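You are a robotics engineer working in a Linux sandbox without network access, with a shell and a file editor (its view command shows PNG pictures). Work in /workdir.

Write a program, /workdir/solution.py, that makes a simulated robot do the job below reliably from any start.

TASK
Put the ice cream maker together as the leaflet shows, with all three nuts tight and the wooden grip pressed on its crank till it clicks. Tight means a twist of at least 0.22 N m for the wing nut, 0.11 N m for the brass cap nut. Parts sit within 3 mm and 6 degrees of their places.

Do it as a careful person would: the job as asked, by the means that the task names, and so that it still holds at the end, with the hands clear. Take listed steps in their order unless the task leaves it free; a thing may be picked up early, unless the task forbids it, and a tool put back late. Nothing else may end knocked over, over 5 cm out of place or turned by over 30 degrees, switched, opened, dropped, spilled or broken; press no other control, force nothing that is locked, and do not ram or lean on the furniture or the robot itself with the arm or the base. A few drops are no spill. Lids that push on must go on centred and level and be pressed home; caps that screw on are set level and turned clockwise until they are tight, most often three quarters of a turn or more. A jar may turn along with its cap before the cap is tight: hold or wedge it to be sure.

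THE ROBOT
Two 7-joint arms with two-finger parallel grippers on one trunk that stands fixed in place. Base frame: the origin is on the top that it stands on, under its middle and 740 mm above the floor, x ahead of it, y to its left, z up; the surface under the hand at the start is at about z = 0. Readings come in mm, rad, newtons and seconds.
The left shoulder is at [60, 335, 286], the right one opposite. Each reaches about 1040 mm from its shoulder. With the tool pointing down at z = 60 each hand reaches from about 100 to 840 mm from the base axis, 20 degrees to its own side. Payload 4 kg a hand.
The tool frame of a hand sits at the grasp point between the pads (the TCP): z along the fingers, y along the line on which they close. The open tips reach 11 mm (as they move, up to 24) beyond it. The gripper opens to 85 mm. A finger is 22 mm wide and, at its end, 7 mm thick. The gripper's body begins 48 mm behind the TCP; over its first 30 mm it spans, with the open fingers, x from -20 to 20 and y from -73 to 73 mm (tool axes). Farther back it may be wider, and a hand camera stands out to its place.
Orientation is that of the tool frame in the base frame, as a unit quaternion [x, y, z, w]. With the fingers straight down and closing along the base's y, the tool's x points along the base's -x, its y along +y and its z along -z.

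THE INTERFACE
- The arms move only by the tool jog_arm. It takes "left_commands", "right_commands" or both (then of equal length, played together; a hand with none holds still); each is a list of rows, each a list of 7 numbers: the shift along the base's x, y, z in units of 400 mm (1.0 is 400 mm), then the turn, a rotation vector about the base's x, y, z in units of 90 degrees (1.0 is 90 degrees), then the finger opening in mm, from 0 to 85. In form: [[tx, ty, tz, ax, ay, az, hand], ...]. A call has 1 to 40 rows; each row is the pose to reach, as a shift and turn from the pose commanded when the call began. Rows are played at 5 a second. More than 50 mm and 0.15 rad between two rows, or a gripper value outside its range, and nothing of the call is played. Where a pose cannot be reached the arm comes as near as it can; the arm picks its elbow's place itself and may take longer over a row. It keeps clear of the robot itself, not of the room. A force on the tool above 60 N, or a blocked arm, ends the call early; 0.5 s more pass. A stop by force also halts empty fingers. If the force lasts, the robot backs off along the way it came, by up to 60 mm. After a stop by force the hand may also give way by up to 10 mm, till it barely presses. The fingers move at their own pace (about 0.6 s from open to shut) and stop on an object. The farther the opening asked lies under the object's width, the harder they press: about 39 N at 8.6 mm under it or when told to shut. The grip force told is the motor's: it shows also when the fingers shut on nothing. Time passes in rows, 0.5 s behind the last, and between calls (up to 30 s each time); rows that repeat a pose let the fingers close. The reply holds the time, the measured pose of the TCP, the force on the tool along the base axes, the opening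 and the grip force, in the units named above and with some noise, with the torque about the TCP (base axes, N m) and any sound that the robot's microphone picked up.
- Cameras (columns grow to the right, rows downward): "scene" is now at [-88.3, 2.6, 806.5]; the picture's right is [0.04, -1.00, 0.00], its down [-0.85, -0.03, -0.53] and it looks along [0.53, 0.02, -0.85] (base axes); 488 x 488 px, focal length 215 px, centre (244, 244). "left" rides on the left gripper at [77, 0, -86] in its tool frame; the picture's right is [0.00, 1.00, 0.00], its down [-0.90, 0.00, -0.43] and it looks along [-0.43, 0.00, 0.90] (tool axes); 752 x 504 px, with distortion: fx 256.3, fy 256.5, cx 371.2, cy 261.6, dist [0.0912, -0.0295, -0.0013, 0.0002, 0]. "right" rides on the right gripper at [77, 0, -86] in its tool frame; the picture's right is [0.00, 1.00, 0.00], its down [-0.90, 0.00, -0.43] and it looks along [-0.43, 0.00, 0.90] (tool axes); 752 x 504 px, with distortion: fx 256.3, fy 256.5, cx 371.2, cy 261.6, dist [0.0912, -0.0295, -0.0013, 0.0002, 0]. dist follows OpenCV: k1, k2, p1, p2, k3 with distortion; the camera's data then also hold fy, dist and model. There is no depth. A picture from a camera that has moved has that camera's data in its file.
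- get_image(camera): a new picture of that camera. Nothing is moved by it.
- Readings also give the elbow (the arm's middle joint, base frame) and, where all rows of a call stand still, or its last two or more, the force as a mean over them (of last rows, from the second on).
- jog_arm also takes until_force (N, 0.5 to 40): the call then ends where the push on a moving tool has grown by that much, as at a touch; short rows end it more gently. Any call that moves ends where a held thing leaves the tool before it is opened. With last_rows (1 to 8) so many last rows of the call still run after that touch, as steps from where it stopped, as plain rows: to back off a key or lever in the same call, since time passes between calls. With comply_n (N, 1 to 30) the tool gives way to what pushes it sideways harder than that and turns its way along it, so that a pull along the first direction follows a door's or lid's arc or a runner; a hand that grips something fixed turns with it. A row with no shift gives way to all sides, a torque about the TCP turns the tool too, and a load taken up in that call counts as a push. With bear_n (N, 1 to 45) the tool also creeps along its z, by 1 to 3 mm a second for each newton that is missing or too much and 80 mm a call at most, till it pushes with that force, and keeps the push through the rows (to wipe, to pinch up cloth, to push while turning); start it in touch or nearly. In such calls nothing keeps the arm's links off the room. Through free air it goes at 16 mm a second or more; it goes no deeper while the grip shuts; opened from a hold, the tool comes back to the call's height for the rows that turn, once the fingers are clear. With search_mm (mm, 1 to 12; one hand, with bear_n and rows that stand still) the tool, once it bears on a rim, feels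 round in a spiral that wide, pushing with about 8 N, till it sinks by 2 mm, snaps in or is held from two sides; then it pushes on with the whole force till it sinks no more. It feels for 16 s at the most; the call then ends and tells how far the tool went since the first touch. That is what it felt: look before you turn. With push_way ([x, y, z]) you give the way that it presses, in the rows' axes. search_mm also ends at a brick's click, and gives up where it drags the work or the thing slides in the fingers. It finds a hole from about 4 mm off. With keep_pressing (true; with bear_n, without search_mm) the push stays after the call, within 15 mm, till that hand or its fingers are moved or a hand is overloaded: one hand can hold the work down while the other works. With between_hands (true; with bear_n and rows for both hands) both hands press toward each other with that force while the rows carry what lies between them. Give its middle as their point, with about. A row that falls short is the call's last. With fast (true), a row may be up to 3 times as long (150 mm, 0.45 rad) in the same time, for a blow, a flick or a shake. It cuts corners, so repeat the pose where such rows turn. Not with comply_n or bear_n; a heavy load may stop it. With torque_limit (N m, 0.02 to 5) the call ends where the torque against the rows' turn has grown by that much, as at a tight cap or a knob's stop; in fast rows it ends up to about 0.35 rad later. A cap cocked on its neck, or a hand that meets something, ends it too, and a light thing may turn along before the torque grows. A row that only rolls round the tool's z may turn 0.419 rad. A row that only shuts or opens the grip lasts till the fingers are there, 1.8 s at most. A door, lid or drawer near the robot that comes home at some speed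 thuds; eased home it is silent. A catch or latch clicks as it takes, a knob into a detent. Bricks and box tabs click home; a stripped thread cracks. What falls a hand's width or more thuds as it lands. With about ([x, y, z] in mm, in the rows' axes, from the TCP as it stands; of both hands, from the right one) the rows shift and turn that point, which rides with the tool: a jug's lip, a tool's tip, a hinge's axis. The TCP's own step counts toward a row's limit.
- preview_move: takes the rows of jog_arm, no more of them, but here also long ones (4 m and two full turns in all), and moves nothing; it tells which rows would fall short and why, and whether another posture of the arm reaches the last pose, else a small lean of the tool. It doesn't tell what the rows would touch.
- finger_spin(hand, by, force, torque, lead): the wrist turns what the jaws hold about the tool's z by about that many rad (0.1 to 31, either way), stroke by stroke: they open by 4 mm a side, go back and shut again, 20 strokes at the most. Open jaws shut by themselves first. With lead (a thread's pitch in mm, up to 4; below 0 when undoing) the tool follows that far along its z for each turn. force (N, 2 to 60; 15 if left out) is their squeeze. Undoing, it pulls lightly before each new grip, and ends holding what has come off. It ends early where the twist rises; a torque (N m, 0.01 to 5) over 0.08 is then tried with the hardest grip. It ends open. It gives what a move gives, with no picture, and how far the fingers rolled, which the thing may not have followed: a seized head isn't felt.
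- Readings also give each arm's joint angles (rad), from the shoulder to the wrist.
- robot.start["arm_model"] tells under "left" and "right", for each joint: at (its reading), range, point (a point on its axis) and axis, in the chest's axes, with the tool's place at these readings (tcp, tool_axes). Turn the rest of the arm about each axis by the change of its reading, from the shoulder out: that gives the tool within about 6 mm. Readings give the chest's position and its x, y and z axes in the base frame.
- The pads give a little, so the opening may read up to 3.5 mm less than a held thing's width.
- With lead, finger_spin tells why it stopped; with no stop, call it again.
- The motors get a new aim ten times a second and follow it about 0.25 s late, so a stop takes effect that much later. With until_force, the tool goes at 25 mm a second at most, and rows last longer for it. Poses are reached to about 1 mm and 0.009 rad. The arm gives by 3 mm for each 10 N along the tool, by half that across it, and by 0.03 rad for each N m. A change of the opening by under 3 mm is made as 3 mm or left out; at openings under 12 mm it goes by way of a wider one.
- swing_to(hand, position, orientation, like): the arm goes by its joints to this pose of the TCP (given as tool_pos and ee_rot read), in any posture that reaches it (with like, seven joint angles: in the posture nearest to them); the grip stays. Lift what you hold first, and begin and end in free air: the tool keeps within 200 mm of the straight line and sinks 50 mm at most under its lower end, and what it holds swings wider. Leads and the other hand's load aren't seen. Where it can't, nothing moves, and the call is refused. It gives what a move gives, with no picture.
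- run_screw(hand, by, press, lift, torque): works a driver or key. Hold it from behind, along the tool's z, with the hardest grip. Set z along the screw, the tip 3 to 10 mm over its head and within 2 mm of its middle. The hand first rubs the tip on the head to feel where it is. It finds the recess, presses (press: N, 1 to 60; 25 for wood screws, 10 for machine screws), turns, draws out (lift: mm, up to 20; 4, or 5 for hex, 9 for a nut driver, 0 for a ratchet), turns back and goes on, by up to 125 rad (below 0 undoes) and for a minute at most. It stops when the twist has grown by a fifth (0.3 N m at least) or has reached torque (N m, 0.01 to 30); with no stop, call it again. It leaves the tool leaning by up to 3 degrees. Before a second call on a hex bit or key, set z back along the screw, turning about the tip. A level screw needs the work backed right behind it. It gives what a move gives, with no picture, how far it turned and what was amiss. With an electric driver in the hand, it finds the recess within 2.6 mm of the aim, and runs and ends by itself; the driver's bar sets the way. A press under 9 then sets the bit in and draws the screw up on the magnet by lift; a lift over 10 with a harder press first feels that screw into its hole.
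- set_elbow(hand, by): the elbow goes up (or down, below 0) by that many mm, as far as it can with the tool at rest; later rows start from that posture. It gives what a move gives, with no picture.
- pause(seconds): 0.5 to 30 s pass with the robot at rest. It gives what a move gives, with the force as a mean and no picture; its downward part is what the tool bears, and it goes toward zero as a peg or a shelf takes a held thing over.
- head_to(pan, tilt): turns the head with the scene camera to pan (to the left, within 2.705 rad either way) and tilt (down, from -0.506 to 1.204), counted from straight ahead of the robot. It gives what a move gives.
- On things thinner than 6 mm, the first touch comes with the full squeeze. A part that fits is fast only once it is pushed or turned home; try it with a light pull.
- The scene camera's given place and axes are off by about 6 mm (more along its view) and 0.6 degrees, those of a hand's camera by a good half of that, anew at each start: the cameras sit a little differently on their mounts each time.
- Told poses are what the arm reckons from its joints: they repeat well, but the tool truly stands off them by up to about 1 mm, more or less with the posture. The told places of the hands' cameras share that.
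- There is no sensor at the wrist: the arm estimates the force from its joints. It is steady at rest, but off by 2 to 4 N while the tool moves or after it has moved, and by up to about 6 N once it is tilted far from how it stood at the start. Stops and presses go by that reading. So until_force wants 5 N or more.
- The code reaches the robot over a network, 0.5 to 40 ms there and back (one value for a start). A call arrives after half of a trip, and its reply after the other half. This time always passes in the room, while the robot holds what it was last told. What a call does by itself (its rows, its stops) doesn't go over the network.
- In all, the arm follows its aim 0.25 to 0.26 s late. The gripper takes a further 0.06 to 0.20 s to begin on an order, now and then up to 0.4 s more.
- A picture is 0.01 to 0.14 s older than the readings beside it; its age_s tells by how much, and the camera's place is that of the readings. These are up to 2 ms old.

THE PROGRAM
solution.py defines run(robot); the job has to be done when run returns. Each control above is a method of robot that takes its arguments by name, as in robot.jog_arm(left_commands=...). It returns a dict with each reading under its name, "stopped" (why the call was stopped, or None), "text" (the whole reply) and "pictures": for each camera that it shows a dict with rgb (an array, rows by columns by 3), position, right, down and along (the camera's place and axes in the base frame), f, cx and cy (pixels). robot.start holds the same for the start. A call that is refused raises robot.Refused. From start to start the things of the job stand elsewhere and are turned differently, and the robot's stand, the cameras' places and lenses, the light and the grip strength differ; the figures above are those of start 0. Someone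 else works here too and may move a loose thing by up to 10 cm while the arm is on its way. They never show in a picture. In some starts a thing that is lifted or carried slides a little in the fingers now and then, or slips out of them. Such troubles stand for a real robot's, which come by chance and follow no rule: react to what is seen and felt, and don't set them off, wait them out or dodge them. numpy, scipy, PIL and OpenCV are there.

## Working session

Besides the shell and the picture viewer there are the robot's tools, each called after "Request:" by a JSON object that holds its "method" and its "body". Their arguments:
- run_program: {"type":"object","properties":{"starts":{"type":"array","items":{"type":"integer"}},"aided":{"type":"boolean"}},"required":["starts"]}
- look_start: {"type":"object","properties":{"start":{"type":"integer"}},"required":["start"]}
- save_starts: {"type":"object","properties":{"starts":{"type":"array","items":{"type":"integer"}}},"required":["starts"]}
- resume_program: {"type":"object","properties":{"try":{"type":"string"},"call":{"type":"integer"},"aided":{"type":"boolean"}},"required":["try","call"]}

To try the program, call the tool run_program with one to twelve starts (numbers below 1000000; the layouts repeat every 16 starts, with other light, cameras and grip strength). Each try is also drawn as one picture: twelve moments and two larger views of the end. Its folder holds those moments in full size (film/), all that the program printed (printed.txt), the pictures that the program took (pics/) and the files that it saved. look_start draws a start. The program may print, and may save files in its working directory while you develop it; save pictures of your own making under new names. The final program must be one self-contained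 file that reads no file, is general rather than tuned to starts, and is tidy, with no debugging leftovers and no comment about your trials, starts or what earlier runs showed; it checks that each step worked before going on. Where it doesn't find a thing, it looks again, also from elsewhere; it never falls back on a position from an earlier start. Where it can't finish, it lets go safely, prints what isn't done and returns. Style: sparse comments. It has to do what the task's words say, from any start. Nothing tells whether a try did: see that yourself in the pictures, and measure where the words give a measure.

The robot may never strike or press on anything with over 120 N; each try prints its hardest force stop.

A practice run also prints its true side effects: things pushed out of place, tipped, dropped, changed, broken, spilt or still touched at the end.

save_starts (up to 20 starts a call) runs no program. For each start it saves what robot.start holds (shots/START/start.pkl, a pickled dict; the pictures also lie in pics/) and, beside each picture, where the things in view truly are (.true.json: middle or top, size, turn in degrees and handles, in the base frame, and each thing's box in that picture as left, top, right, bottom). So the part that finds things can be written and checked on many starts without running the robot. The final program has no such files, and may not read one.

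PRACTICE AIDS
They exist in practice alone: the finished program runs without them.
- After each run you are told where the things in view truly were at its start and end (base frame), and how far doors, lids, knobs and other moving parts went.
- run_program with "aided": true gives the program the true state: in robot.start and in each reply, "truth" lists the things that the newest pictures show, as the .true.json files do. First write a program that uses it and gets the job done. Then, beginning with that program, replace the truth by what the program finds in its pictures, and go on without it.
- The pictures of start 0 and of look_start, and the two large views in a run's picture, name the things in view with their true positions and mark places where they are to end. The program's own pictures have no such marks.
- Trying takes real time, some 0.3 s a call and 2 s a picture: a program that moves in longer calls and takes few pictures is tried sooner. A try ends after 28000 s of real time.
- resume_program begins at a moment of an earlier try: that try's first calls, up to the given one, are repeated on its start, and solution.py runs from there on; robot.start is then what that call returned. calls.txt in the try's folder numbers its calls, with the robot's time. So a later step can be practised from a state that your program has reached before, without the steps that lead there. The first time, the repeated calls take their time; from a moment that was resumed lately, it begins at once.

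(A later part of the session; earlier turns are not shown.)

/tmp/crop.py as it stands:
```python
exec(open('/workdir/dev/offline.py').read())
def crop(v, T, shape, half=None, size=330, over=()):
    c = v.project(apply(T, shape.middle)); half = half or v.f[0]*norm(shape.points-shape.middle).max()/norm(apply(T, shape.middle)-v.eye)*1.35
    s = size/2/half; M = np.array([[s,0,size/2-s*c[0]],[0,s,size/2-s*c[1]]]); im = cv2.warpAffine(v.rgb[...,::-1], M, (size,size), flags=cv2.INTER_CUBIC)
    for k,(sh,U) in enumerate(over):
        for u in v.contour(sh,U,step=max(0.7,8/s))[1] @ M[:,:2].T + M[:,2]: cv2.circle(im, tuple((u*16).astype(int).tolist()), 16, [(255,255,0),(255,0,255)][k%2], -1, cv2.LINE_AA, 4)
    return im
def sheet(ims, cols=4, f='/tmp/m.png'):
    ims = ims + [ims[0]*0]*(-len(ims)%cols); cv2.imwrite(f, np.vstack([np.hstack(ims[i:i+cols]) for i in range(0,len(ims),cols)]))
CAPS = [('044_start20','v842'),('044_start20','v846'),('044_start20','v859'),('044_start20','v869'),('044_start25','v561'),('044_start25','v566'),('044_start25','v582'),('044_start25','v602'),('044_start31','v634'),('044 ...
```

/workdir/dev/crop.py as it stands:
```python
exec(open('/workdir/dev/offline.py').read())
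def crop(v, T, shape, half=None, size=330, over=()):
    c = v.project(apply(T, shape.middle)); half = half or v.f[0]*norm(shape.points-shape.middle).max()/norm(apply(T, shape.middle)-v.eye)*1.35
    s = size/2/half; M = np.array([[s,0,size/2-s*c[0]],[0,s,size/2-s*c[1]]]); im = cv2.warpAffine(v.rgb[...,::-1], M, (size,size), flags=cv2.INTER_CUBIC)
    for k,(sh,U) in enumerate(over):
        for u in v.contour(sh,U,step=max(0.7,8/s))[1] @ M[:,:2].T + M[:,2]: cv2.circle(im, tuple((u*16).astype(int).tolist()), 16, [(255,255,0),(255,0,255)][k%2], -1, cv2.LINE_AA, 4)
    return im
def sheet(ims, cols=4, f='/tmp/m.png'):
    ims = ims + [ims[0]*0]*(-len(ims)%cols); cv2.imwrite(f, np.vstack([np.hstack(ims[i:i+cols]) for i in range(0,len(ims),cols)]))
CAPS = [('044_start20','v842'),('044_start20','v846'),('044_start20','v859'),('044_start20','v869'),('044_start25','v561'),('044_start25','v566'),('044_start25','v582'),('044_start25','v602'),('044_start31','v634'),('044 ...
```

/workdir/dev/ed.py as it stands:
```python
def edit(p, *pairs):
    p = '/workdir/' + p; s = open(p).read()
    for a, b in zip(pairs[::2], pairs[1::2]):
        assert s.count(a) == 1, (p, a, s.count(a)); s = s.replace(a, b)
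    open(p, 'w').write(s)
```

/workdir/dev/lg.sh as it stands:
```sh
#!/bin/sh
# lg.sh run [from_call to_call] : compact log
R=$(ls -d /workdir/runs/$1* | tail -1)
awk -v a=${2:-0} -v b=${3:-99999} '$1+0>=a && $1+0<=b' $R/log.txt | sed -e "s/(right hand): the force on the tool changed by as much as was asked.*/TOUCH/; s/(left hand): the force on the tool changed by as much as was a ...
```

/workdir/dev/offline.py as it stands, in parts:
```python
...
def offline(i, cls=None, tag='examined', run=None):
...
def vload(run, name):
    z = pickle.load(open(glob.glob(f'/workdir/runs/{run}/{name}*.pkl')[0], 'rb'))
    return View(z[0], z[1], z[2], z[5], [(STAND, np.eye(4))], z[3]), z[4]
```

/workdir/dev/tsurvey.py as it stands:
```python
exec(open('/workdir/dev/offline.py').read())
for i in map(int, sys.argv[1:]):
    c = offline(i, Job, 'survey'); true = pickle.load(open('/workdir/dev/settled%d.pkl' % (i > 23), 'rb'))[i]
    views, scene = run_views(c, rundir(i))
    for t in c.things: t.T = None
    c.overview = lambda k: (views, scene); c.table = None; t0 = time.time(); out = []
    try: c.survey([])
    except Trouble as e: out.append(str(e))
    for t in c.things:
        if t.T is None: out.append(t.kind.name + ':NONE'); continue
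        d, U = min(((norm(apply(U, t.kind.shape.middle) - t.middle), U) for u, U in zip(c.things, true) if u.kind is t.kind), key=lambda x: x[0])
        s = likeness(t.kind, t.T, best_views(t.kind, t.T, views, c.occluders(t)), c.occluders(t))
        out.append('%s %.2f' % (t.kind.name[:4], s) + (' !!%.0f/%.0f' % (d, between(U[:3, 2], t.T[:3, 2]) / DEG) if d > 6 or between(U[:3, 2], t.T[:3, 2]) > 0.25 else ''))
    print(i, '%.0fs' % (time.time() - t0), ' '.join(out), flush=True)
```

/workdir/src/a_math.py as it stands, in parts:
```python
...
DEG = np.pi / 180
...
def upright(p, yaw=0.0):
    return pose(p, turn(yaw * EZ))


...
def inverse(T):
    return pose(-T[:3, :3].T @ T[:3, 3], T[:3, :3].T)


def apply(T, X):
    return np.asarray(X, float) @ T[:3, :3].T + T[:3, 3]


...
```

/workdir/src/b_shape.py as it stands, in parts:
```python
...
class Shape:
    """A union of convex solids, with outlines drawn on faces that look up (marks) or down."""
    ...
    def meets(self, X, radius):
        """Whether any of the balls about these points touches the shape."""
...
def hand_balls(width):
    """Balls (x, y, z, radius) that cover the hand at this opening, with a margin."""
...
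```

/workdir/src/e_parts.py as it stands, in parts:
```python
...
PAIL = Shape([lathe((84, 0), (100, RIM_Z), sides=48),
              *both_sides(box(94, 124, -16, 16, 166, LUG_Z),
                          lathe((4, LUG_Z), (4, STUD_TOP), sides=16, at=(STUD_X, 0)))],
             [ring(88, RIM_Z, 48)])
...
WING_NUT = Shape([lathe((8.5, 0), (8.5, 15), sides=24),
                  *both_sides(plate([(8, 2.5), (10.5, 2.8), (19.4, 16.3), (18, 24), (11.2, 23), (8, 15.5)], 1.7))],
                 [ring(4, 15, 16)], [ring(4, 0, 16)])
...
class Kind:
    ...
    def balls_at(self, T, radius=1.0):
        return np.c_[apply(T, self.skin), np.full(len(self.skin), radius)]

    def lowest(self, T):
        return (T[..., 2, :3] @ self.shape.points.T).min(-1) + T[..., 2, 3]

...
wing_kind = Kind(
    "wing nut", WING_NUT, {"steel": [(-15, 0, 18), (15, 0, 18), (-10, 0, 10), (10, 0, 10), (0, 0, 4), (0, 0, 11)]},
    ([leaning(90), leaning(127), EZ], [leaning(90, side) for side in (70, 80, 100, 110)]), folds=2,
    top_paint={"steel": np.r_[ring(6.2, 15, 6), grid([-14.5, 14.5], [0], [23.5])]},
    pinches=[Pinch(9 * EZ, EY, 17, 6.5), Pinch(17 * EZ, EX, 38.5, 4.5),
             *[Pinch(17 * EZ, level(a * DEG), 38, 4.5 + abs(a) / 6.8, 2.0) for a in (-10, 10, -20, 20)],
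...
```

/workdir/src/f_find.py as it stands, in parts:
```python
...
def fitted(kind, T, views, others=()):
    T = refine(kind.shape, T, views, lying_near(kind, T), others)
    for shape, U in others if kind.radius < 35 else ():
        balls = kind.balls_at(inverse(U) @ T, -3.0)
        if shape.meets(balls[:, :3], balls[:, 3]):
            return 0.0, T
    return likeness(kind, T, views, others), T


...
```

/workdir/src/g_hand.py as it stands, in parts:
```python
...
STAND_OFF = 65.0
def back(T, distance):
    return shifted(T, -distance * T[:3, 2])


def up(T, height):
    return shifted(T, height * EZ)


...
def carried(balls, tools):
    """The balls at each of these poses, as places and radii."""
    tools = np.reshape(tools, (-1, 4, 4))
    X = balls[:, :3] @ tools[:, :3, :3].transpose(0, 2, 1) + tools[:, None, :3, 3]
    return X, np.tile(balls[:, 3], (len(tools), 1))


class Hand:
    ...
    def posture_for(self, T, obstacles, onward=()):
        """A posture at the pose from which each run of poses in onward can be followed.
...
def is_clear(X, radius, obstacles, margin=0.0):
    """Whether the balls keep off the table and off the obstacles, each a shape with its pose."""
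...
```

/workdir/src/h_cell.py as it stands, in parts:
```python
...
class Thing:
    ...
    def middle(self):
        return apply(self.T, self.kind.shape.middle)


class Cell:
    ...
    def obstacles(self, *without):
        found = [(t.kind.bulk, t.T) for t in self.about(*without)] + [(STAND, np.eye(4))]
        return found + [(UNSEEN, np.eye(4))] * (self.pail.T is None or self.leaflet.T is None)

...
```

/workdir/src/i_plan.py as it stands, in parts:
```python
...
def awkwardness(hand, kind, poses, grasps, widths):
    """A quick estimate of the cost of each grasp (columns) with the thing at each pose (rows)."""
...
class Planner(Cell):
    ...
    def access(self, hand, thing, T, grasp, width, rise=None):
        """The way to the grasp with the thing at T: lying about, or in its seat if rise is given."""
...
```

```bash
cd /workdir && W=180 X='STATE|TRUTH|find_pail|study pail' sh dev/lg.sh 056_start107 204 425; echo; W=180 X='STATE|TRUTH|find_pail|study pail' sh dev/lg.sh 056_start102 258 345
```

```text
204 454s ===== 5 tightening wing nut 1
210 470s study wing nut -> [1] [430.6 77.1 8.5] z[-0.495 0.869 0. ] yaw -150.3 like 0.86 
213 475s study wing nut -> [2] [430.2 75.7 8.5] z[-0.517 0.856 -0. ] yaw -148.9 like 0.60 0.69 (3.3s)
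213 475s plan TROUBLE no way to take hold of the wing nut
216 484s study wing nut -> [1] [431. 76.7 8.6] z[-0.536 0.844 -0. ] yaw -147.6 like 0.74 
219 492s study wing nut -> [2] [430.9 76.6 8.5] z[-0.539 0.843 -0. ] yaw -147.4 like 0.69 0.62 
219 492s plan TROUBLE no way to take hold of the wing nut
219 492s !!!!! TROUBLE no way to take hold of the wing nut
225 514s locate frame -> True [ 313.9 -158.1 181.2] z[-0.001 -0.001 1. ] yaw -44.3 sup 0.92 like 0.91 
228 528s study wing nut -> [1] [431.4 75.5 8.5] z[-0.523 0.852 -0. ] yaw -148.4 like 0.48 
231 534s study wing nut -> [2] [428.5 76.9 8.5] z[-0.506 0.862 0. ] yaw -149.6 like 0.49 0.61 (2.4s)
231 534s plan TROUBLE no way to take hold of the wing nut
234 539s study wing nut -> [1] [429.1 76.9 8.5] z[-0.491 0.871 -0. ] yaw -150.6 like 0.72 
237 549s study wing nut -> [2] [429.5 77.2 8.5] z[-0.518 0.855 -0. ] yaw -148.8 like 0.62 0.55 (3.1s)
237 549s plan TROUBLE no way to take hold of the wing nut
237 549s !!!!! TROUBLE no way to take hold of the wing nut
245 576s locate frame -> True [ 312.2 -157.7 181.6] z[ 0.001 -0.005 1. ] yaw -44.3 sup 0.89 like 0.85 
250 584s study wing nut -> [1] [428.3 75.8 8.5] z[-0.482 0.876 -0. ] yaw -151.2 like 0.67 
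253 588s study wing nut -> [2] [427.8 76.5 8.5] z[-0.521 0.853 0. ] yaw -148.6 like 0.59 0.55 (2.8s)
253 588s plan TROUBLE no way to take hold of the wing nut
256 594s study wing nut -> () [429.5 77.2 8.5] z[-0.518 0.855 -0. ] yaw -148.8 like 0.62 (3.6s)
274 634s SWING [0.735, -0.024, -0.323, 1.806, 0.127, 1.464, -2.232] [1.07, -0.03, 0.0, 1.82, 0.14, 1.47, -2.26] [220. 120. 335.]
282 660s survey -> [7] (6.9s)
285 682s study wing nut -> [1] [430.3 76.1 8.5] z[-0.478 0.878 -0. ] yaw -151.5 like 0.69 
288 697s study wing nut -> [2] [431. 75.7 10.1] z[-0.518 0.848 -0.108] yaw -147.3 like 0.69 0.70 (2.1s)
288 697s plan TROUBLE no way to take hold of the wing nut
288 697s !!!!! TROUBLE no way to take hold of the wing nut
295 736s locate frame -> True [ 313.8 -158.9 181.6] z[ 0. -0.004 1. ] yaw -44.3 sup 0.89 like 0.88 
300 747s study wing nut -> [1] [429.2 75.2 8.5] z[-0.483 0.876 -0. ] yaw -151.1 like 0.71 
303 754s study wing nut -> [2] [429.4 75.4 8.5] z[-0.484 0.875 0. ] yaw -151.0 like 0.66 0.66 
303 754s plan TROUBLE no way to take hold of the wing nut
306 760s study wing nut -> [1] [431.5 77.5 8.6] z[-0.535 0.845 -0. ] yaw -147.7 like 0.72 
309 765s study wing nut -> [2] [431.5 77. 8.5] z[-0.546 0.838 0. ] yaw -146.9 like 0.62 0.65 
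309 765s plan TROUBLE no way to take hold of the wing nut
309 765s !!!!! TROUBLE no way to take hold of the wing nut
317 788s locate frame -> True [ 312.2 -157.6 182. ] z[ 0.002 -0.008 1. ] yaw -44.2 sup 0.89 like 0.86 
320 793s study wing nut -> () [429.4 75.4 8.5] z[-0.484 0.875 0. ] yaw -151.0 like 0.43 (3.1s)
343 845s survey -> [7] (5.0s)
346 862s study wing nut -> [1] [431.4 77. 8.5] z[-0.486 0.874 -0. ] yaw 29.1 like 0.51 
349 868s study wing nut -> [2] [431.1 76.6 8.5] z[-0.464 0.886 -0. ] yaw 27.7 like 0.58 0.49 (1.8s)
349 868s plan TROUBLE no way to take hold of the wing nut
354 879s study wing nut -> [1] [430.7 76.3 8.5] z[-0.517 0.856 0. ] yaw -148.9 like 0.74 
357 892s study wing nut -> [2] [430.5 76.1 8.5] z[-0.513 0.859 0. ] yaw -149.2 like 0.74 0.73 
357 892s plan TROUBLE no way to take hold of the wing nut
357 892s !!!!! TROUBLE no way to take hold of the wing nut
365 920s locate frame -> True [ 313.8 -157.2 182.3] z[ 0.001 -0.012 1. ] yaw -45.1 sup 0.87 like 0.86 
368 926s study wing nut -> () [431.1 76.6 8.5] z[-0.464 0.886 -0. ] yaw 27.7 like 0.55 (2.5s)
392 1010s survey -> [7] (10.2s)
396 1027s study wing nut -> [1] [430. 75.8 8.5] z[-0.508 0.861 0. ] yaw -149.5 like 0.62 
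401 1036s study wing nut -> [2] [430.7 75.9 8.5] z[-0.525 0.851 0.01 ] yaw -148.3 like 0.67 0.61 
401 1036s plan wing nut -> [5] right cost 14.8 lean 14/-1 pinch [ 0. 0. 17.] w38 at [ 0. 0. 18.6] [ 718.5 -428.5 8.5] z[-0.707 0.707 0. ] yaw -135.0 
407 1064s pick wing nut -> False 
411 1078s study wing nut -> [1] [431.6 76.5 8.5] z[-0.56 0.829 -0. ] yaw -146.0 like 0.68 
414 1083s study wing nut -> [2] [430.8 75.9 8.5] z[-0.534 0.845 -0. ] yaw -147.7 like 0.61 0.57 (1.6s)
414 1083s plan TROUBLE no way to take hold of the wing nut
417 1090s study wing nut -> [1] [428.7 75.6 8.5] z[-0.486 0.874 -0. ] yaw -150.9 like 0.63 
420 1097s study wing nut -> [2] [430.4 75.8 8.5] z[-0.498 0.867 0. ] yaw -150.1 like 0.44 0.49 
420 1097s plan TROUBLE no way to take hold of the wing nut
420 1097s !!!!! TROUBLE no way to take hold of the wing nut
423 1105s END cpu 162 mem 515

258 604s ===== 5 tightening wing nut 1
263 612s study wing nut -> [1] [ 805.7 -164. 8.5] z[ 0.729 -0.685 -0. ] yaw 46.8 like 0.85 
268 623s study wing nut -> [2] [ 805.9 -163.9 8.5] z[ 0.721 -0.693 -0. ] yaw 46.1 like 0.83 0.63 (1.9s)
268 623s plan TROUBLE no way to take hold of the wing nut
268 623s !!!!! TROUBLE no way to take hold of the wing nut
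275 653s locate frame -> True [383.1 -27.8 181.3] z[ 0.003 -0.003 1. ] yaw 135.1 sup 0.90 like 0.86 
280 669s study wing nut -> [1] [ 805.3 -164.3 8.5] z[ 0.728 -0.686 -0. ] yaw 46.7 like 0.80 
285 682s study wing nut -> [2] [ 805.5 -164. 8.5] z[ 0.719 -0.695 -0. ] yaw 46.0 like 0.82 0.59 
285 682s plan TROUBLE no way to take hold of the wing nut
285 682s !!!!! TROUBLE no way to take hold of the wing nut
292 716s locate frame -> True [383.5 -27.1 181.7] z[ 0.003 -0.008 1. ] yaw 134.6 sup 0.87 like 0.86 
297 739s study wing nut -> [1] [ 805.3 -164.4 8.5] z[ 0.731 -0.682 -0. ] yaw 47.0 like 0.84 
302 752s study wing nut -> [2] [ 806.4 -163.5 8.5] z[ 0.707 -0.707 0.001] yaw 45.0 like 0.72 0.60 
302 752s plan wing nut -> [5] right cost 10.5 lean 30/0 pinch [ 0. 0. 17.] w38 at [-3.5 0. 18.6] [485. 213. 8.5] z[0. 1. 0.] yaw 180.0 
310 766s jog_arm r uf8 [814.9, -171.6, 26.2] F [5.3, 0.4, 0.2] Mz 0.1 w 58.0 
314 770s check_hold -> . wing nut pinch at [-4.2 0.1 18.9] axis [ 0.866 -0.009 0.5 ] w 38.9 sup 0.84 
314 770s pick wing nut -> True 
320 781s check_hold -> . wing nut pinch at [-4.5 0.1 18.8] axis [ 0.866 -0.023 0.499] w 38.9 sup 0.87 
322 785s jog_arm r uf8 [484.5, 225.2, 37.2] F [3.3, 0.5, 0.1] Mz 0.11 w 38.9 
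323 787s jog_arm r uf6 [485.6, 224.0, 26.6] F [4.2, 1.6, -2.2] Mz 0.25 w 38.9 
330 796s study wing nut -> [1] [484.5 213.1 8.5] z[-0.006 1. 0. ] yaw -179.6 like 0.84 
333 805s study wing nut -> [2] [485.1 213.4 8.5] z[-0.032 1. 0.001] yaw -178.2 like 0.76 0.60 
333 805s plan wing nut -> [5] left cost 6.1 lean 45/-0 pinch [ 0. 0. 17.] w38 at [-6.5 0. 18.6] [230. 240. 8.] yaw -105.0 
344 835s jog_arm l uf8 [485.4, 237.9, 26.1] F [2.0, 0.4, 0.1] Mz -0.37 w 58.3 
```

```bash
cd /workdir && cat > /tmp/c.py <<'EOF'
exec(open('/workdir/dev/crop.py').read())
ims=[]
for run,names in (('056_start107',['v210','v213','v216','v219','v354','v357','v407']),('056_start102',['v263','v268','v280','v297','v302'])):
    for n in names:
        try: v,Ts=vload(run,n)
        except Exception: continue
        ims.append(crop(v,Ts[0],WING_NUT,half=70,size=300,over=[(WING_NUT,Ts[0])]))
sheet(ims,4)
EOF
python3 /tmp/c.py
```

```text
(no output)
```

View /tmp/m.png

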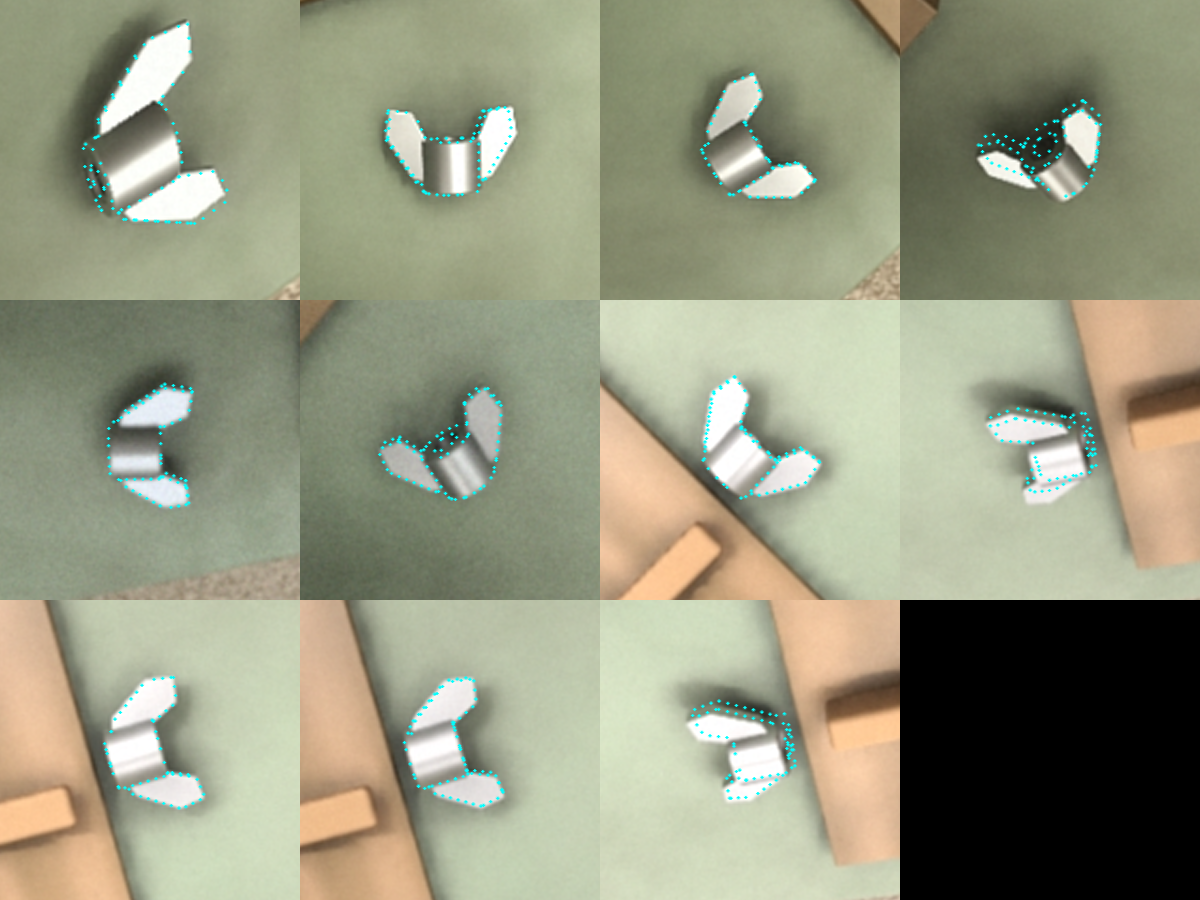

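```bash
cd /workdir && cat > /tmp/d.py <<'EOF'
exec(open('/workdir/dev/offline.py').read())
for run,i,names in (('056_start107',107,['v213','v219','v253','v288','v357','v401']),('056_start102',102,['v268','v285','v302'])):
    c=offline(i,Job,'s4','/workdir/runs/'+run)
    print([ (t.kind.name,None if t.T is None else t.middle.round().tolist()) for t in c.things])
    for n in names:
        v,Ts=vload(run,n); nut=c.wing_nuts[0]; nut.T=Ts[0]
        G,P=wing_kind.grasps; w=np.array([p.width for p in P])
        est=np.array([awkwardness(h,wing_kind,nut.T[None],G,w)[0] for h in c.hands])
        print(n,'up',nut.T[2,:3],'roll %.1f'%(np.arcsin(nut.T[2,0])/DEG),'low %.1f'%wing_kind.lowest(nut.T),'finite',np.isfinite(est).sum(1), 'access',[sum(c.access(h,nut,nut.T,G[k],w[k]) is not None for k in np.flatnonzero(np.isfinite(e))[:60]) for h,e in zip(c.hands,est)])
EOF
python3 /tmp/d.py; grep -n "def tip_reach" -A32 src/*.py | cut -d- -f3- | head -70
```

```text
[('pail', [314.0, -158.0, 104.0]), ('leaflet', [342.0, -539.0, 133.0]), ('can', [314.0, -157.0, 89.0]), ('lid', [314.0, -157.0, 166.0]), ('frame', [313.0, -158.0, 192.0]), ('board', [208.0, 111.0, 10.0]), ('board', [591.0, -271.0, 9.0]), ('crank', [561.0, -257.0, 27.0]), ('dasher', [313.0, -157.0, 123.0]), ('cap nut', [686.0, -135.0, 12.0]), ('grip', [523.0, -54.0, 15.0]), ('wing nut', [483.0, 29.0, 9.0]), ('wing nut', [485.0, 28.0, 9.0])]
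v213 up [ 0.34  0.94 -0.  ] roll 20.0 low 0.0 finite [66 52] access [57, 43]
v219 up [-0.17  0.98 -0.  ] roll -10.0 low 0.0 finite [79 69] access [53, 55]
v253 up [0. 1. 0.] roll 0.0 low 0.0 finite [96 88] access [56, 55]
v288 up [-0.2   0.97 -0.11] roll -11.5 low 0.0 finite [59 49] access [52, 42]
v357 up [0. 1. 0.] roll 0.0 low 0.0 finite [96 88] access [56, 55]
v401 up [-0.01  1.    0.01] roll -0.8 low 0.0 finite [92 84] access [55, 50]
[('pail', [383.0, -27.0, 104.0]), ('leaflet', [453.0, -394.0, 132.0]), ('can', [385.0, -28.0, 89.0]), ('lid', [385.0, -27.0, 166.0]), ('frame', [383.0, -27.0, 192.0]), ('board', [292.0, 256.0, 10.0]), ('board', [662.0, -132.0, 9.0]), ('crank', [640.0, -94.0, 28.0]), ('dasher', [385.0, -26.0, 123.0]), ('cap nut', [749.0, -318.0, 11.0]), ('grip', [617.0, 96.0, 12.0]), ('wing nut', [814.0, -173.0, 11.0]), ('wing nut', [679.0, 73.0, 11.0])]
v268 up [-0.17  0.98 -0.  ] roll -10.0 low 0.0 finite [ 3 23] access [0, 2]
v285 up [-0.17  0.98 -0.  ] roll -10.0 low 0.0 finite [ 3 23] access [0, 2]
v302 up [-0.  1.  0.] roll -0.0 low 0.0 finite [ 5 33] access [2, 6]
src/b_shape.py:109:def tip_reach(width):
    """How far the finger tips stand out beyond the TCP at this opening."""
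    return np.sqrt(57.15 ** 2 - (width / 2 - 4.9) ** 2) - 32.2


@functools.cache
def gripper_shape(width):
    y, z = width / 2, tip_reach(width)
    half = [box(-11, 11, y, y + 7.5, z - 38, z),
            box(-8, 8, y + 6, y + 14, z - 46, z - 14),
            np.r_[box(-19, 19, y, y + 13, z - 52, z - 39), box(-19, 19, 6, 20, -84, -74)],
            np.r_[box(-14, 14, y + 10, y + 32, z - 58, z - 43), box(-14, 14, 20, 30 + y, -92, -80)]]
    return Shape(half + [s * [1, -1, 1] for s in half]
                 + [box(-11, 11, -16, 16, -90, -48), box(-30, 30, -40, 40, -100, -58)])


WRIST = [box(60, 100, -15, 15, -124, -81), box(30, 70, -10, 10, -125, -100), box(-57, -30, -17, 17, -128, -90),
         box(0, 85, -45, 45, -170, -140), lathe((38, -75), (45, -170), sides=12)]


@functools.cache
def hand_balls(width):
    """Balls (x, y, z, radius) that cover the hand at this opening, with a margin."""
    solids = gripper_shape(width).solids
    groups = ((solids[0:8:4], 5, 0.8), (solids[1:8:4], 7, 2.5), (solids[2:4] + solids[6:] + WRIST, 16, 7))
    balls = []
    for group, spacing, radius in groups:
        X = np.concatenate([surface(group, spacing), *group])
        balls.append(np.c_[X, np.full(len(X), radius)])
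    return np.concatenate(balls)
```

```bash
cd /workdir && cat > /tmp/e1.py <<'EOF'
exec(open('dev/ed.py').read())
edit('src/f_find.py', '''        balls = kind.balls_at(inverse(U) @ T, -3.0)
        if shape.meets(balls[:, :3], balls[:, 3]):
''', '''        X = apply(inverse(U) @ T, np.r_[kind.skin, [kind.shape.solids[0].mean(0)]])
        if shape.meets(X, np.full(len(X), -3.0)):
''')
EOF
python3 /tmp/e1.py; grep -n "def meets" -A16 src/b_shape.py; cat > /tmp/d.py <<'EOF'
exec(open('/workdir/dev/offline.py').read())
run,i='056_start102',102
c=offline(i,Job,'s4','/workdir/runs/'+run)
v,Ts=vload(run,'v268'); nut=c.wing_nuts[0]; nut.T=Ts[0]
G,P=wing_kind.grasps; w=np.array([p.width for p in P])
h=c.hands[1]; e=awkwardness(h,wing_kind,nut.T[None],G,w)[0]
for k in np.flatnonzero(np.isfinite(e)):
    tool=nut.T@G[k]; a=c.access(h,nut,nut.T,G[k],w[k]); ob=c.obstacles(nut)
    way=[back(tool,s*STAND_OFF) for s in (0,.15,.4,.7,1)]
    print(k,'%.1f'%e[k],P[k].point,P[k].way,w[k],'z',tool[:3,2],'clear',is_clear(*carried(hand_balls(round(w[k])),tool),ob),[is_clear(*carried(hand_balls(round(w[k]+p)),way),ob+[(wing_kind.bulk,nut.T)]) for p in (20,12,7)],'post',h.posture_for(tool,ob) is not None,h.posture_for(tool,ob,([way[-1]],[up(tool,50)])) is not None, a and '%.1f'%a.cost)
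EOF
python3 /tmp/d.py; python3 dev/tsurvey.py 27
```

```text
46:    def meets(self, X, radius):
47-        """Whether any of the balls about these points touches the shape."""
48-        def within(low, high):
49-            k = np.all((X + radius[:, None] > low) & (X - radius[:, None] < high), 1)
50-            return X[k], radius[k]
51-
52-        X, radius = within(*self.bounds[0])
53-        for planes, bounds in zip(self.planes, self.bounds[1:]) if len(X) else ():
54-            Y, r = within(*bounds)
55-            if np.any((Y @ planes[:, :3].T + planes[:, 3]).max(1) < r):
56-                return True
57-        return False
58-
59-    def hides(self, X, eye, shrink=0.3):
60-        """Which of the points lie behind or within a solid, seen from eye."""
61-        hidden = np.zeros(len(X), bool)
62-        sight = unit(X - eye)
734 0.8 [ 0.  0. 17.] [0.98 0.17 0.  ] 38.0 z [ 0.36 -0.35 -0.87] clear True [True, True, True] post True True 0.0
744 2.1 [ 0.  0. 17.] [0.98 0.17 0.  ] 38.0 z [ 0.51 -0.49 -0.71] clear False [False, False, False] post True True None
851 0.8 [ 0.  0. 17.] [0.98 0.17 0.  ] 38.0 z [ 0.36 -0.35 -0.87] clear True [True, True, True] post True True 0.0
861 1.0 [ 0.  0. 17.] [0.98 0.17 0.  ] 38.0 z [ 0.51 -0.49 -0.71] clear False [True, True, True] post True True None
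871 1.8 [ 0.  0. 17.] [0.98 0.17 0.  ] 38.0 z [ 0.62 -0.6  -0.5 ] clear False [True, True, False] post True True None
1476 2.1 [0.  5.5 7.5] [0. 0. 1.] 15.0 z [ 0.63  0.65 -0.42] clear False [False, False, False] post True False None
1477 0.9 [0.  5.5 7.5] [0. 0. 1.] 15.0 z [ 0.53  0.55 -0.64] clear False [False, False, False] post True True None
1478 0.9 [0.  5.5 7.5] [0. 0. 1.] 15.0 z [ 0.53  0.55 -0.64] clear False [False, False, False] post True True None
1479 0.5 [0.  5.5 7.5] [0. 0. 1.] 15.0 z [ 0.4   0.41 -0.82] clear False [False, False, False] post True True None
1480 0.5 [0.  5.5 7.5] [0. 0. 1.] 15.0 z [ 0.4   0.41 -0.82] clear False [False, False, False] post True True None
1481 0.5 [0.  5.5 7.5] [0. 0. 1.] 15.0 z [ 0.4   0.41 -0.82] clear True [False, False, False] post True True None
1482 0.5 [0.  5.5 7.5] [0. 0. 1.] 15.0 z [ 0.24  0.25 -0.94] clear True [False, False, False] post True True None
1483 0.5 [0.  5.5 7.5] [0. 0. 1.] 15.0 z [ 0.24  0.25 -0.94] clear True [False, False, False] post True True None
1484 1.0 [0.  5.5 7.5] [0. 0. 1.] 15.0 z [ 0.12  0.13 -0.98] clear True [False, False, False] post True False None
1485 1.0 [0.  5.5 7.5] [0. 0. 1.] 15.0 z [ 0.12  0.13 -0.98] clear True [False, False, False] post True False None
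1509 2.4 [0.  5.5 7.5] [0. 0. 1.] 15.0 z [ 0.53  0.55 -0.64] clear False [False, False, False] post True True None
1510 0.5 [0.  5.5 7.5] [0. 0. 1.] 15.0 z [ 0.4   0.41 -0.82] clear False [False, False, False] post True True None
1511 0.5 [0.  5.5 7.5] [0. 0. 1.] 15.0 z [ 0.4   0.41 -0.82] clear False [False, False, False] post True True None
1512 0.5 [0.  5.5 7.5] [0. 0. 1.] 15.0 z [ 0.4   0.41 -0.82] clear True [False, False, False] post True True None
1513 0.5 [0.  5.5 7.5] [0. 0. 1.] 15.0 z [ 0.24  0.25 -0.94] clear True [False, False, False] post True True None
1514 0.5 [0.  5.5 7.5] [0. 0. 1.] 15.0 z [ 0.24  0.25 -0.94] clear True [False, False, False] post True True None
1515 1.0 [0.  5.5 7.5] [0. 0. 1.] 15.0 z [ 0.12  0.13 -0.98] clear True [False, False, False] post True False None
1516 1.0 [0.  5.5 7.5] [0. 0. 1.] 15.0 z [ 0.12  0.13 -0.98] clear True [False, False, False] post True False None
27 23s pail 0.90 leaf 0.81 can 0.85 lid 0.95 fram 0.93 boar 0.95 boar 0.91 cran 0.79 dash 0.74 cap  0.75 grip 0.90 wing 0.66 wing 0.51 !!180/63
```

```bash
cd /workdir && W=170 X='STATE' sh dev/lg.sh 056_start101 157 359 | awk 'NR<45 || NR%3==0 || /TRUTH|plan|pin|find_pail|locate/'
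```

```text
158 406s locate lid -> True [395.6 -16.4 153. ] yaw -165.6 sup 0.91 like 0.90 
159 406s TRUTH [('pail', 393.0, -19.0, 104.0, 132.0, 0), ('can', 393.0, -18.0, 89.0, -27.0, 0), ('dasher', 393.0, -18.0, 123.0, 132.0, 0), ('lid', 395.0, -18.0, 166.0, -3
159 406s ===== 4 putting the frame on
165 414s study frame -> [1] [ 773.8 -178.2 21.1] z[-0.048 -0.093 0.995] yaw 62.5 like 0.92 
168 424s study frame -> [2] [ 777.1 -179.2 16.1] z[-0.062 -0.113 0.992] yaw 63.8 like 0.91 0.93 
168 424s plan frame -> [5] right cost 0.5 lean 22/-0 pinch [ 0. 0. 13.] w35 at [ 0. 0. 14.5] final 
174 436s jog_arm r uf8 [773.4, -184.9, 43.0] F [-1.9, -2.1, 0.0] Mz -0.02 w 55.2 
178 440s check_hold -> . frame pinch at [ 0.2 0.1 14.1] axis [-0.251 0.009 -0.968] w 33.2 sup 0.84 
178 440s pick frame -> True 
184 448s check_hold -> . frame pinch at [ 0.2 0. 14.1] axis [-0.252 0.011 -0.968] w 33.2 sup 0.85 
184 448s find_pail -> None [394.4 -19.3 0.1] z[-0.001 0. 1. ] yaw -45.8 
184 448s locate lid -> True [397.1 -17.5 153.1] yaw -165.6 sup 0.83 like 0.79 
186 452s jog_arm r {'until_force': 10} [399.7, -19.9, 260.6] F [-2.3, 0.1, -1.0] Mz -0.06 w 33.2 
189 457s jog_arm r uf7 [399.3, -20.4, 246.0] F [-1.1, -1.0, -1.3] Mz 0.09 w 33.2 
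189 457s feed -> [397.1 -17.5 181.1] z[-0.001 0. 1. ] yaw 134.2 held at [396.9 -18.2 219.3] z[-0.002 0.002 1. ] yaw 134.1 
190 458s jog_arm r {'until_force': 10} [396.8, -21.8, 246.3] F [-0.7, 0.7, -2.8] Mz 0.07 w 33.2 
193 463s jog_arm r uf7 [396.9, -22.0, 234.2] F [-1.1, -0.8, -2.3] Mz 0.12 w 33.2 row 12 TOUCH
196 465s check_hold -> . frame pinch at [ 0.4 -0. 14.1] axis [-0.245 0.005 -0.969] w 33.2 sup 0.81 
197 466s jog_arm r {'until_force': 10} [397.4, -21.7, 247.0] F [-2.2, -1.9, -3.3] Mz -0.11 w 33.2 
201 472s jog_arm r uf7 [397.3, -21.0, 234.1] F [-2.9, -1.8, -1.9] Mz -0.08 w 33.2 row 12 TOUCH
203 474s jog_arm r {'until_force': 10} [395.5, -20.8, 247.2] F [-2.7, -0.7, -2.8] Mz -0.12 w 33.2 
207 480s jog_arm r uf7 [395.1, -21.2, 234.0] F [-3.4, -0.1, -2.3] Mz -0.09 w 33.2 row 14 TOUCH
209 482s jog_arm r {'until_force': 10} [396.8, -19.9, 246.5] F [-3.2, 0.1, -1.4] Mz -0.13 w 33.2 
213 488s jog_arm r uf7 [397.1, -20.5, 234.0] F [-1.4, -3.7, -1.0] Mz 0.06 w 33.2 row 13 TOUCH
216 489s check_hold -> . frame pinch at [ 0.4 0. 14.1] axis [-0.24 0.007 -0.971] w 33.2 sup 0.83 
217 491s jog_arm r {'until_force': 10} [395.9, -21.7, 247.1] F [-1.4, -0.3, -1.4] Mz -0.18 w 33.2 
221 496s jog_arm r uf7 [396.1, -21.5, 234.4] F [-1.5, -0.4, 0.3] Mz 0.17 w 33.2 row 12 TOUCH
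223 499s jog_arm r {'until_force': 10} [396.5, -20.3, 246.7] F [-2.2, -0.7, -2.1] Mz -0.1 w 33.2 
227 504s jog_arm r uf7 [395.5, -19.9, 234.7] F [-2.4, -0.8, -0.8] Mz -0.03 w 33.2 row 11 TOUCH
229 506s jog_arm r {'until_force': 10} [397.9, -22.2, 246.4] F [-2.6, 1.2, -1.8] Mz -0.08 w 33.2 
233 512s jog_arm r uf7 [396.8, -21.4, 234.2] F [-0.2, -1.2, -0.8] Mz 0.11 w 33.2 row 12 TOUCH
236 514s check_hold -> . frame pinch at [ 0.2 0. 14.1] axis [-0.233 0.005 -0.972] w 33.2 sup 0.82 
237 515s jog_arm r {'until_force': 10} [398.3, -21.5, 247.0] F [-2.1, -1.2, -1.6] Mz -0.14 w 33.2 
239 519s jog_arm r uf7 [397.4, -21.0, 234.1] F [-1.4, -0.6, 0.4] Mz 0.04 w 33.2 row 11 TOUCH
241 521s jog_arm r {'until_force': 10} [398.2, -19.6, 246.8] F [-2.6, -1.6, -0.7] Mz -0.02 w 33.2 
245 527s jog_arm r uf7 [397.9, -19.6, 233.9] F [-0.9, -1.8, -1.2] Mz -0.02 w 33.2 row 13 TOUCH
247 529s jog_arm r {'until_force': 10} [396.4, -19.3, 246.3] F [-2.2, -0.6, -2.5] Mz -0.21 w 33.2 
251 535s jog_arm r uf7 [398.0, -19.1, 232.8] F [-2.9, -1.5, 0.4] Mz -0.26 w 33.2 row 13 TOUCH
254 537s check_hold -> . frame pinch at [ 0.4 -0. 14.1] axis [-0.233 0.005 -0.973] w 33.2 sup 0.85 
255 538s jog_arm r {'until_force': 10} [396.4, -20.1, 246.9] F [-0.9, -1.0, -2.6] Mz -0.36 w 33.2 
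258 543s jog_arm r uf7 [395.3, -19.7, 234.1] F [-2.8, -1.5, -0.7] Mz 0.0 w 33.2 row 11 TOUCH
260 545s jog_arm r {'until_force': 10} [394.8, -20.7, 247.2] F [-1.7, -0.5, -1.8] Mz -0.07 w 33.2 
264 551s jog_arm r uf7 [394.7, -20.1, 234.0] F [-0.1, -1.4, -1.4] Mz 0.16 w 33.2 row 12 TOUCH
266 553s jog_arm r {'until_force': 10} [394.9, -21.6, 246.5] F [-1.5, -1.0, -2.3] Mz -0.08 w 33.2 
270 558s jog_arm r uf7 [394.1, -21.1, 234.4] F [-2.4, -1.9, -0.6] Mz 0.02 w 33.2 row 12 TOUCH
273 560s check_hold -> . frame pinch at [ 0.2 0. 14.1] axis [-0.224 0.004 -0.975] w 33.2 sup 0.84 
278 567s jog_arm r uf7 [395.0, -22.3, 233.9] F [0.2, -3.4, -2.9] Mz 0.0 w 33.2 row 12 TOUCH
284 575s jog_arm r {'until_force': 10} [396.7, -22.6, 246.0] F [-0.8, -0.1, -3.7] Mz 0.07 w 33.2 
289 581s check_hold -> . frame pinch at [ 0.2 -0. 14.1] axis [-0.217 0.002 -0.976] w 33.2 sup 0.83 
290 582s jog_arm r {'until_force': 10} [397.8, -22.1, 247.1] F [-1.3, -1.1, -2.7] Mz -0.29 w 33.2 
293 588s !!!!! TROUBLE the frame does not go in
296 590s check_hold -> . frame pinch at [ 0.2 -0. 14.1] axis [-0.216 0.001 -0.976] w 33.2 sup 0.85 
302 607s check_hold -> . frame pinch at [ 0.5 -0. 14.1] axis [-0.213 0.001 -0.977] w 33.2 sup 0.85 
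304 610s jog_arm r uf8 [197.7, 224.7, 45.1] F [-0.9, 0.7, -0.1] Mz 0.12 w 33.2 
316 638s study pail -> [2] [393.5 -19.2 0.2] z[0.001 0.002 1. ] yaw -48.6 like 0.90 0.77 
316 638s find_pail -> None [393.7 -17.7 0.2] z[-0.001 -0.003 1. ] yaw -48.7 
324 670s study frame -> [2] [198.4 224.6 8.2] z[-0.002 0. 1. ] yaw 15.0 like 0.90 0.91 
324 670s plan frame -> [5] right cost 0.1 lean 0/-0 pinch [ 0. 0. 13.] w35 at [ 0. 0. 14.5] final 
339 699s check_hold -> . frame pinch at [ 0.1 -0. 14.7] axis [ 0.004 -0.005 -1. ] w 33.2 sup 0.91 
345 707s check_hold -> . frame pinch at [ 0.4 0.1 14.7] axis [ 0.001 -0.008 -1. ] w 33.2 sup 0.91 
345 707s find_pail -> None [394.5 -19.1 0.1] z[0. 0.001 1. ] yaw -48.5 
345 707s locate lid -> True [393.7 -19.4 153.1] z[0. 0.001 1. ] yaw -168.3 sup 0.89 like 0.87 
351 716s jog_arm r uf7 [393.8, -19.9, 246.4] F [-3.7, -0.4, -1.3] Mz 0.1 w 33.2 
354 724s jog_arm r uf7 [395.1, -19.2, 209.0] F [-1.9, -2.0, -0.4] Mz 0.01 w 33.2 row 30 TOUCH
358 728s locate frame -> True [395.6 -18.7 181.1] z[-0. 0.002 1. ] yaw -48.7 sup 0.89 like 0.87 
359 728s TRUTH [('pail', 393.0, -19.0, 104.0, 132.0, 0), ('can', 393.0, -18.0, 89.0, -27.0, 0), ('dasher', 393.0, -18.0, 123.0, 132.0, 0), ('lid', 393.0, -19.0, 166.0, -3
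```

```bash
cd /workdir && cat > /tmp/c.py <<'EOF'
exec(open('/workdir/dev/crop.py').read())
ims=[]
for run,names in (('056_start101',['v184_pail','v345_pail']),):
    for n in names:
        v,Ts=vload(run,n)
        ims.append(crop(v,Ts[0],PAIL,half=230,size=640,over=[(PAIL,Ts[0])]))
sheet(ims,2)
EOF
python3 /tmp/c.py; grep -h "find_pail\|study pail" runs/056_start101/log.txt | head -8 | cut -c1-120
```

```text
 31  118s study pail -> [1] [394.4 -19.1   0.1] z[0.    0.001 1.   ] yaw 131.7 like 0.78 
 34  122s study pail -> [2] [393.6 -19.    0.1] z[0.001 0.    1.   ] yaw 131.2 like 0.79 0.87 
 60  173s find_pail -> None [392.9 -18.3   0. ] z[-0. -0.  1.] yaw -48.7 
 95  266s find_pail -> None [394.1 -18.4   0.1] z[-0.001 -0.     1.   ] yaw -48.4 
145  383s find_pail -> None [394.6 -18.3   0. ] z[-0.  0.  1.] yaw -45.8 
184  448s find_pail -> None [394.4 -19.3   0.1] z[-0.001  0.     1.   ] yaw -45.8 
313  630s study pail -> [1] [393.4 -19.6   0.2] z[0.002 0.001 1.   ] yaw -48.6 like 0.90 
316  638s study pail -> [2] [393.5 -19.2   0.2] z[0.001 0.002 1.   ] yaw -48.6 like 0.90 0.77 
```

View /tmp/m.png

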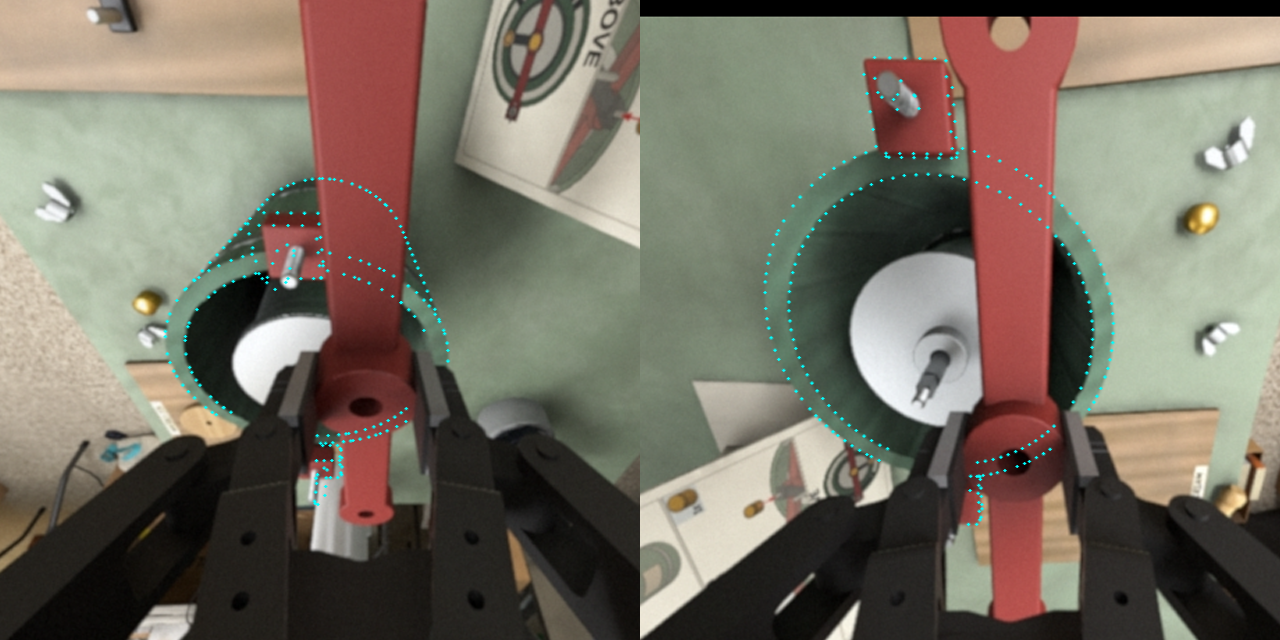

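```bash
cd /workdir && cat > /tmp/c.py <<'EOF'
exec(open('/workdir/dev/crop.py').read())
ims=[]
v,Ts=vload('056_start101','v145_pail'); T=Ts[0]; T2=T@upright(0,-2.5*DEG)
ims.append(crop(v,T,PAIL,half=200,size=700,over=[(PAIL,T),(Shape(PAIL.solids[1:]),T2)]))
sheet(ims,1)
EOF
python3 /tmp/c.py; for r in runs/056_*; do echo $r $(grep -h "find_pail\|study pail" $r/log.txt | sed 's/.*yaw \([-0-9.]*\).*/\1/' | tr '\n' ' '); done
```

```text
runs/056_start101 131.7 131.2 -48.7 -48.4 -45.8 -45.8 -48.6 -48.6 -48.7 -48.5 -49.2 -47.8 -48.1 -47.8 -48.2
runs/056_start102 135.4 135.0 -45.0 -45.0 -45.5 -45.2 -44.9 -45.0 -44.9 -45.0 -45.1 -45.4 -44.9 -50.4 -50.1 -52.4 -52.5 -53.5
runs/056_start103 135.1 135.0 -45.1 -45.1 -45.1 -45.2 -45.1 -45.1 -45.3
runs/056_start104 135.2 135.0 -45.1 -45.4 -45.0 -44.7 -44.7 -46.4 -46.4 -46.4 -46.0 -46.8 -46.8 -47.0 -46.6 -46.5 -46.8 -46.8 -47.0 -46.6 -47.2
runs/056_start107 136.0 135.7 -44.6 -44.8 -44.4 -44.2 -44.3 -44.4 -44.3 -44.4 -44.4 -44.3 -44.2 -44.3 -44.3 -44.4 -44.4 -44.2 -44.6 -44.6 -45.1
runs/056_start108 -138.1 -137.9 42.1 42.4 42.2 42.2 41.7 40.9 41.0 40.9 40.7 40.7 40.7 40.9 40.4 39.6 39.6 38.9 39.3 39.3 38.7
```

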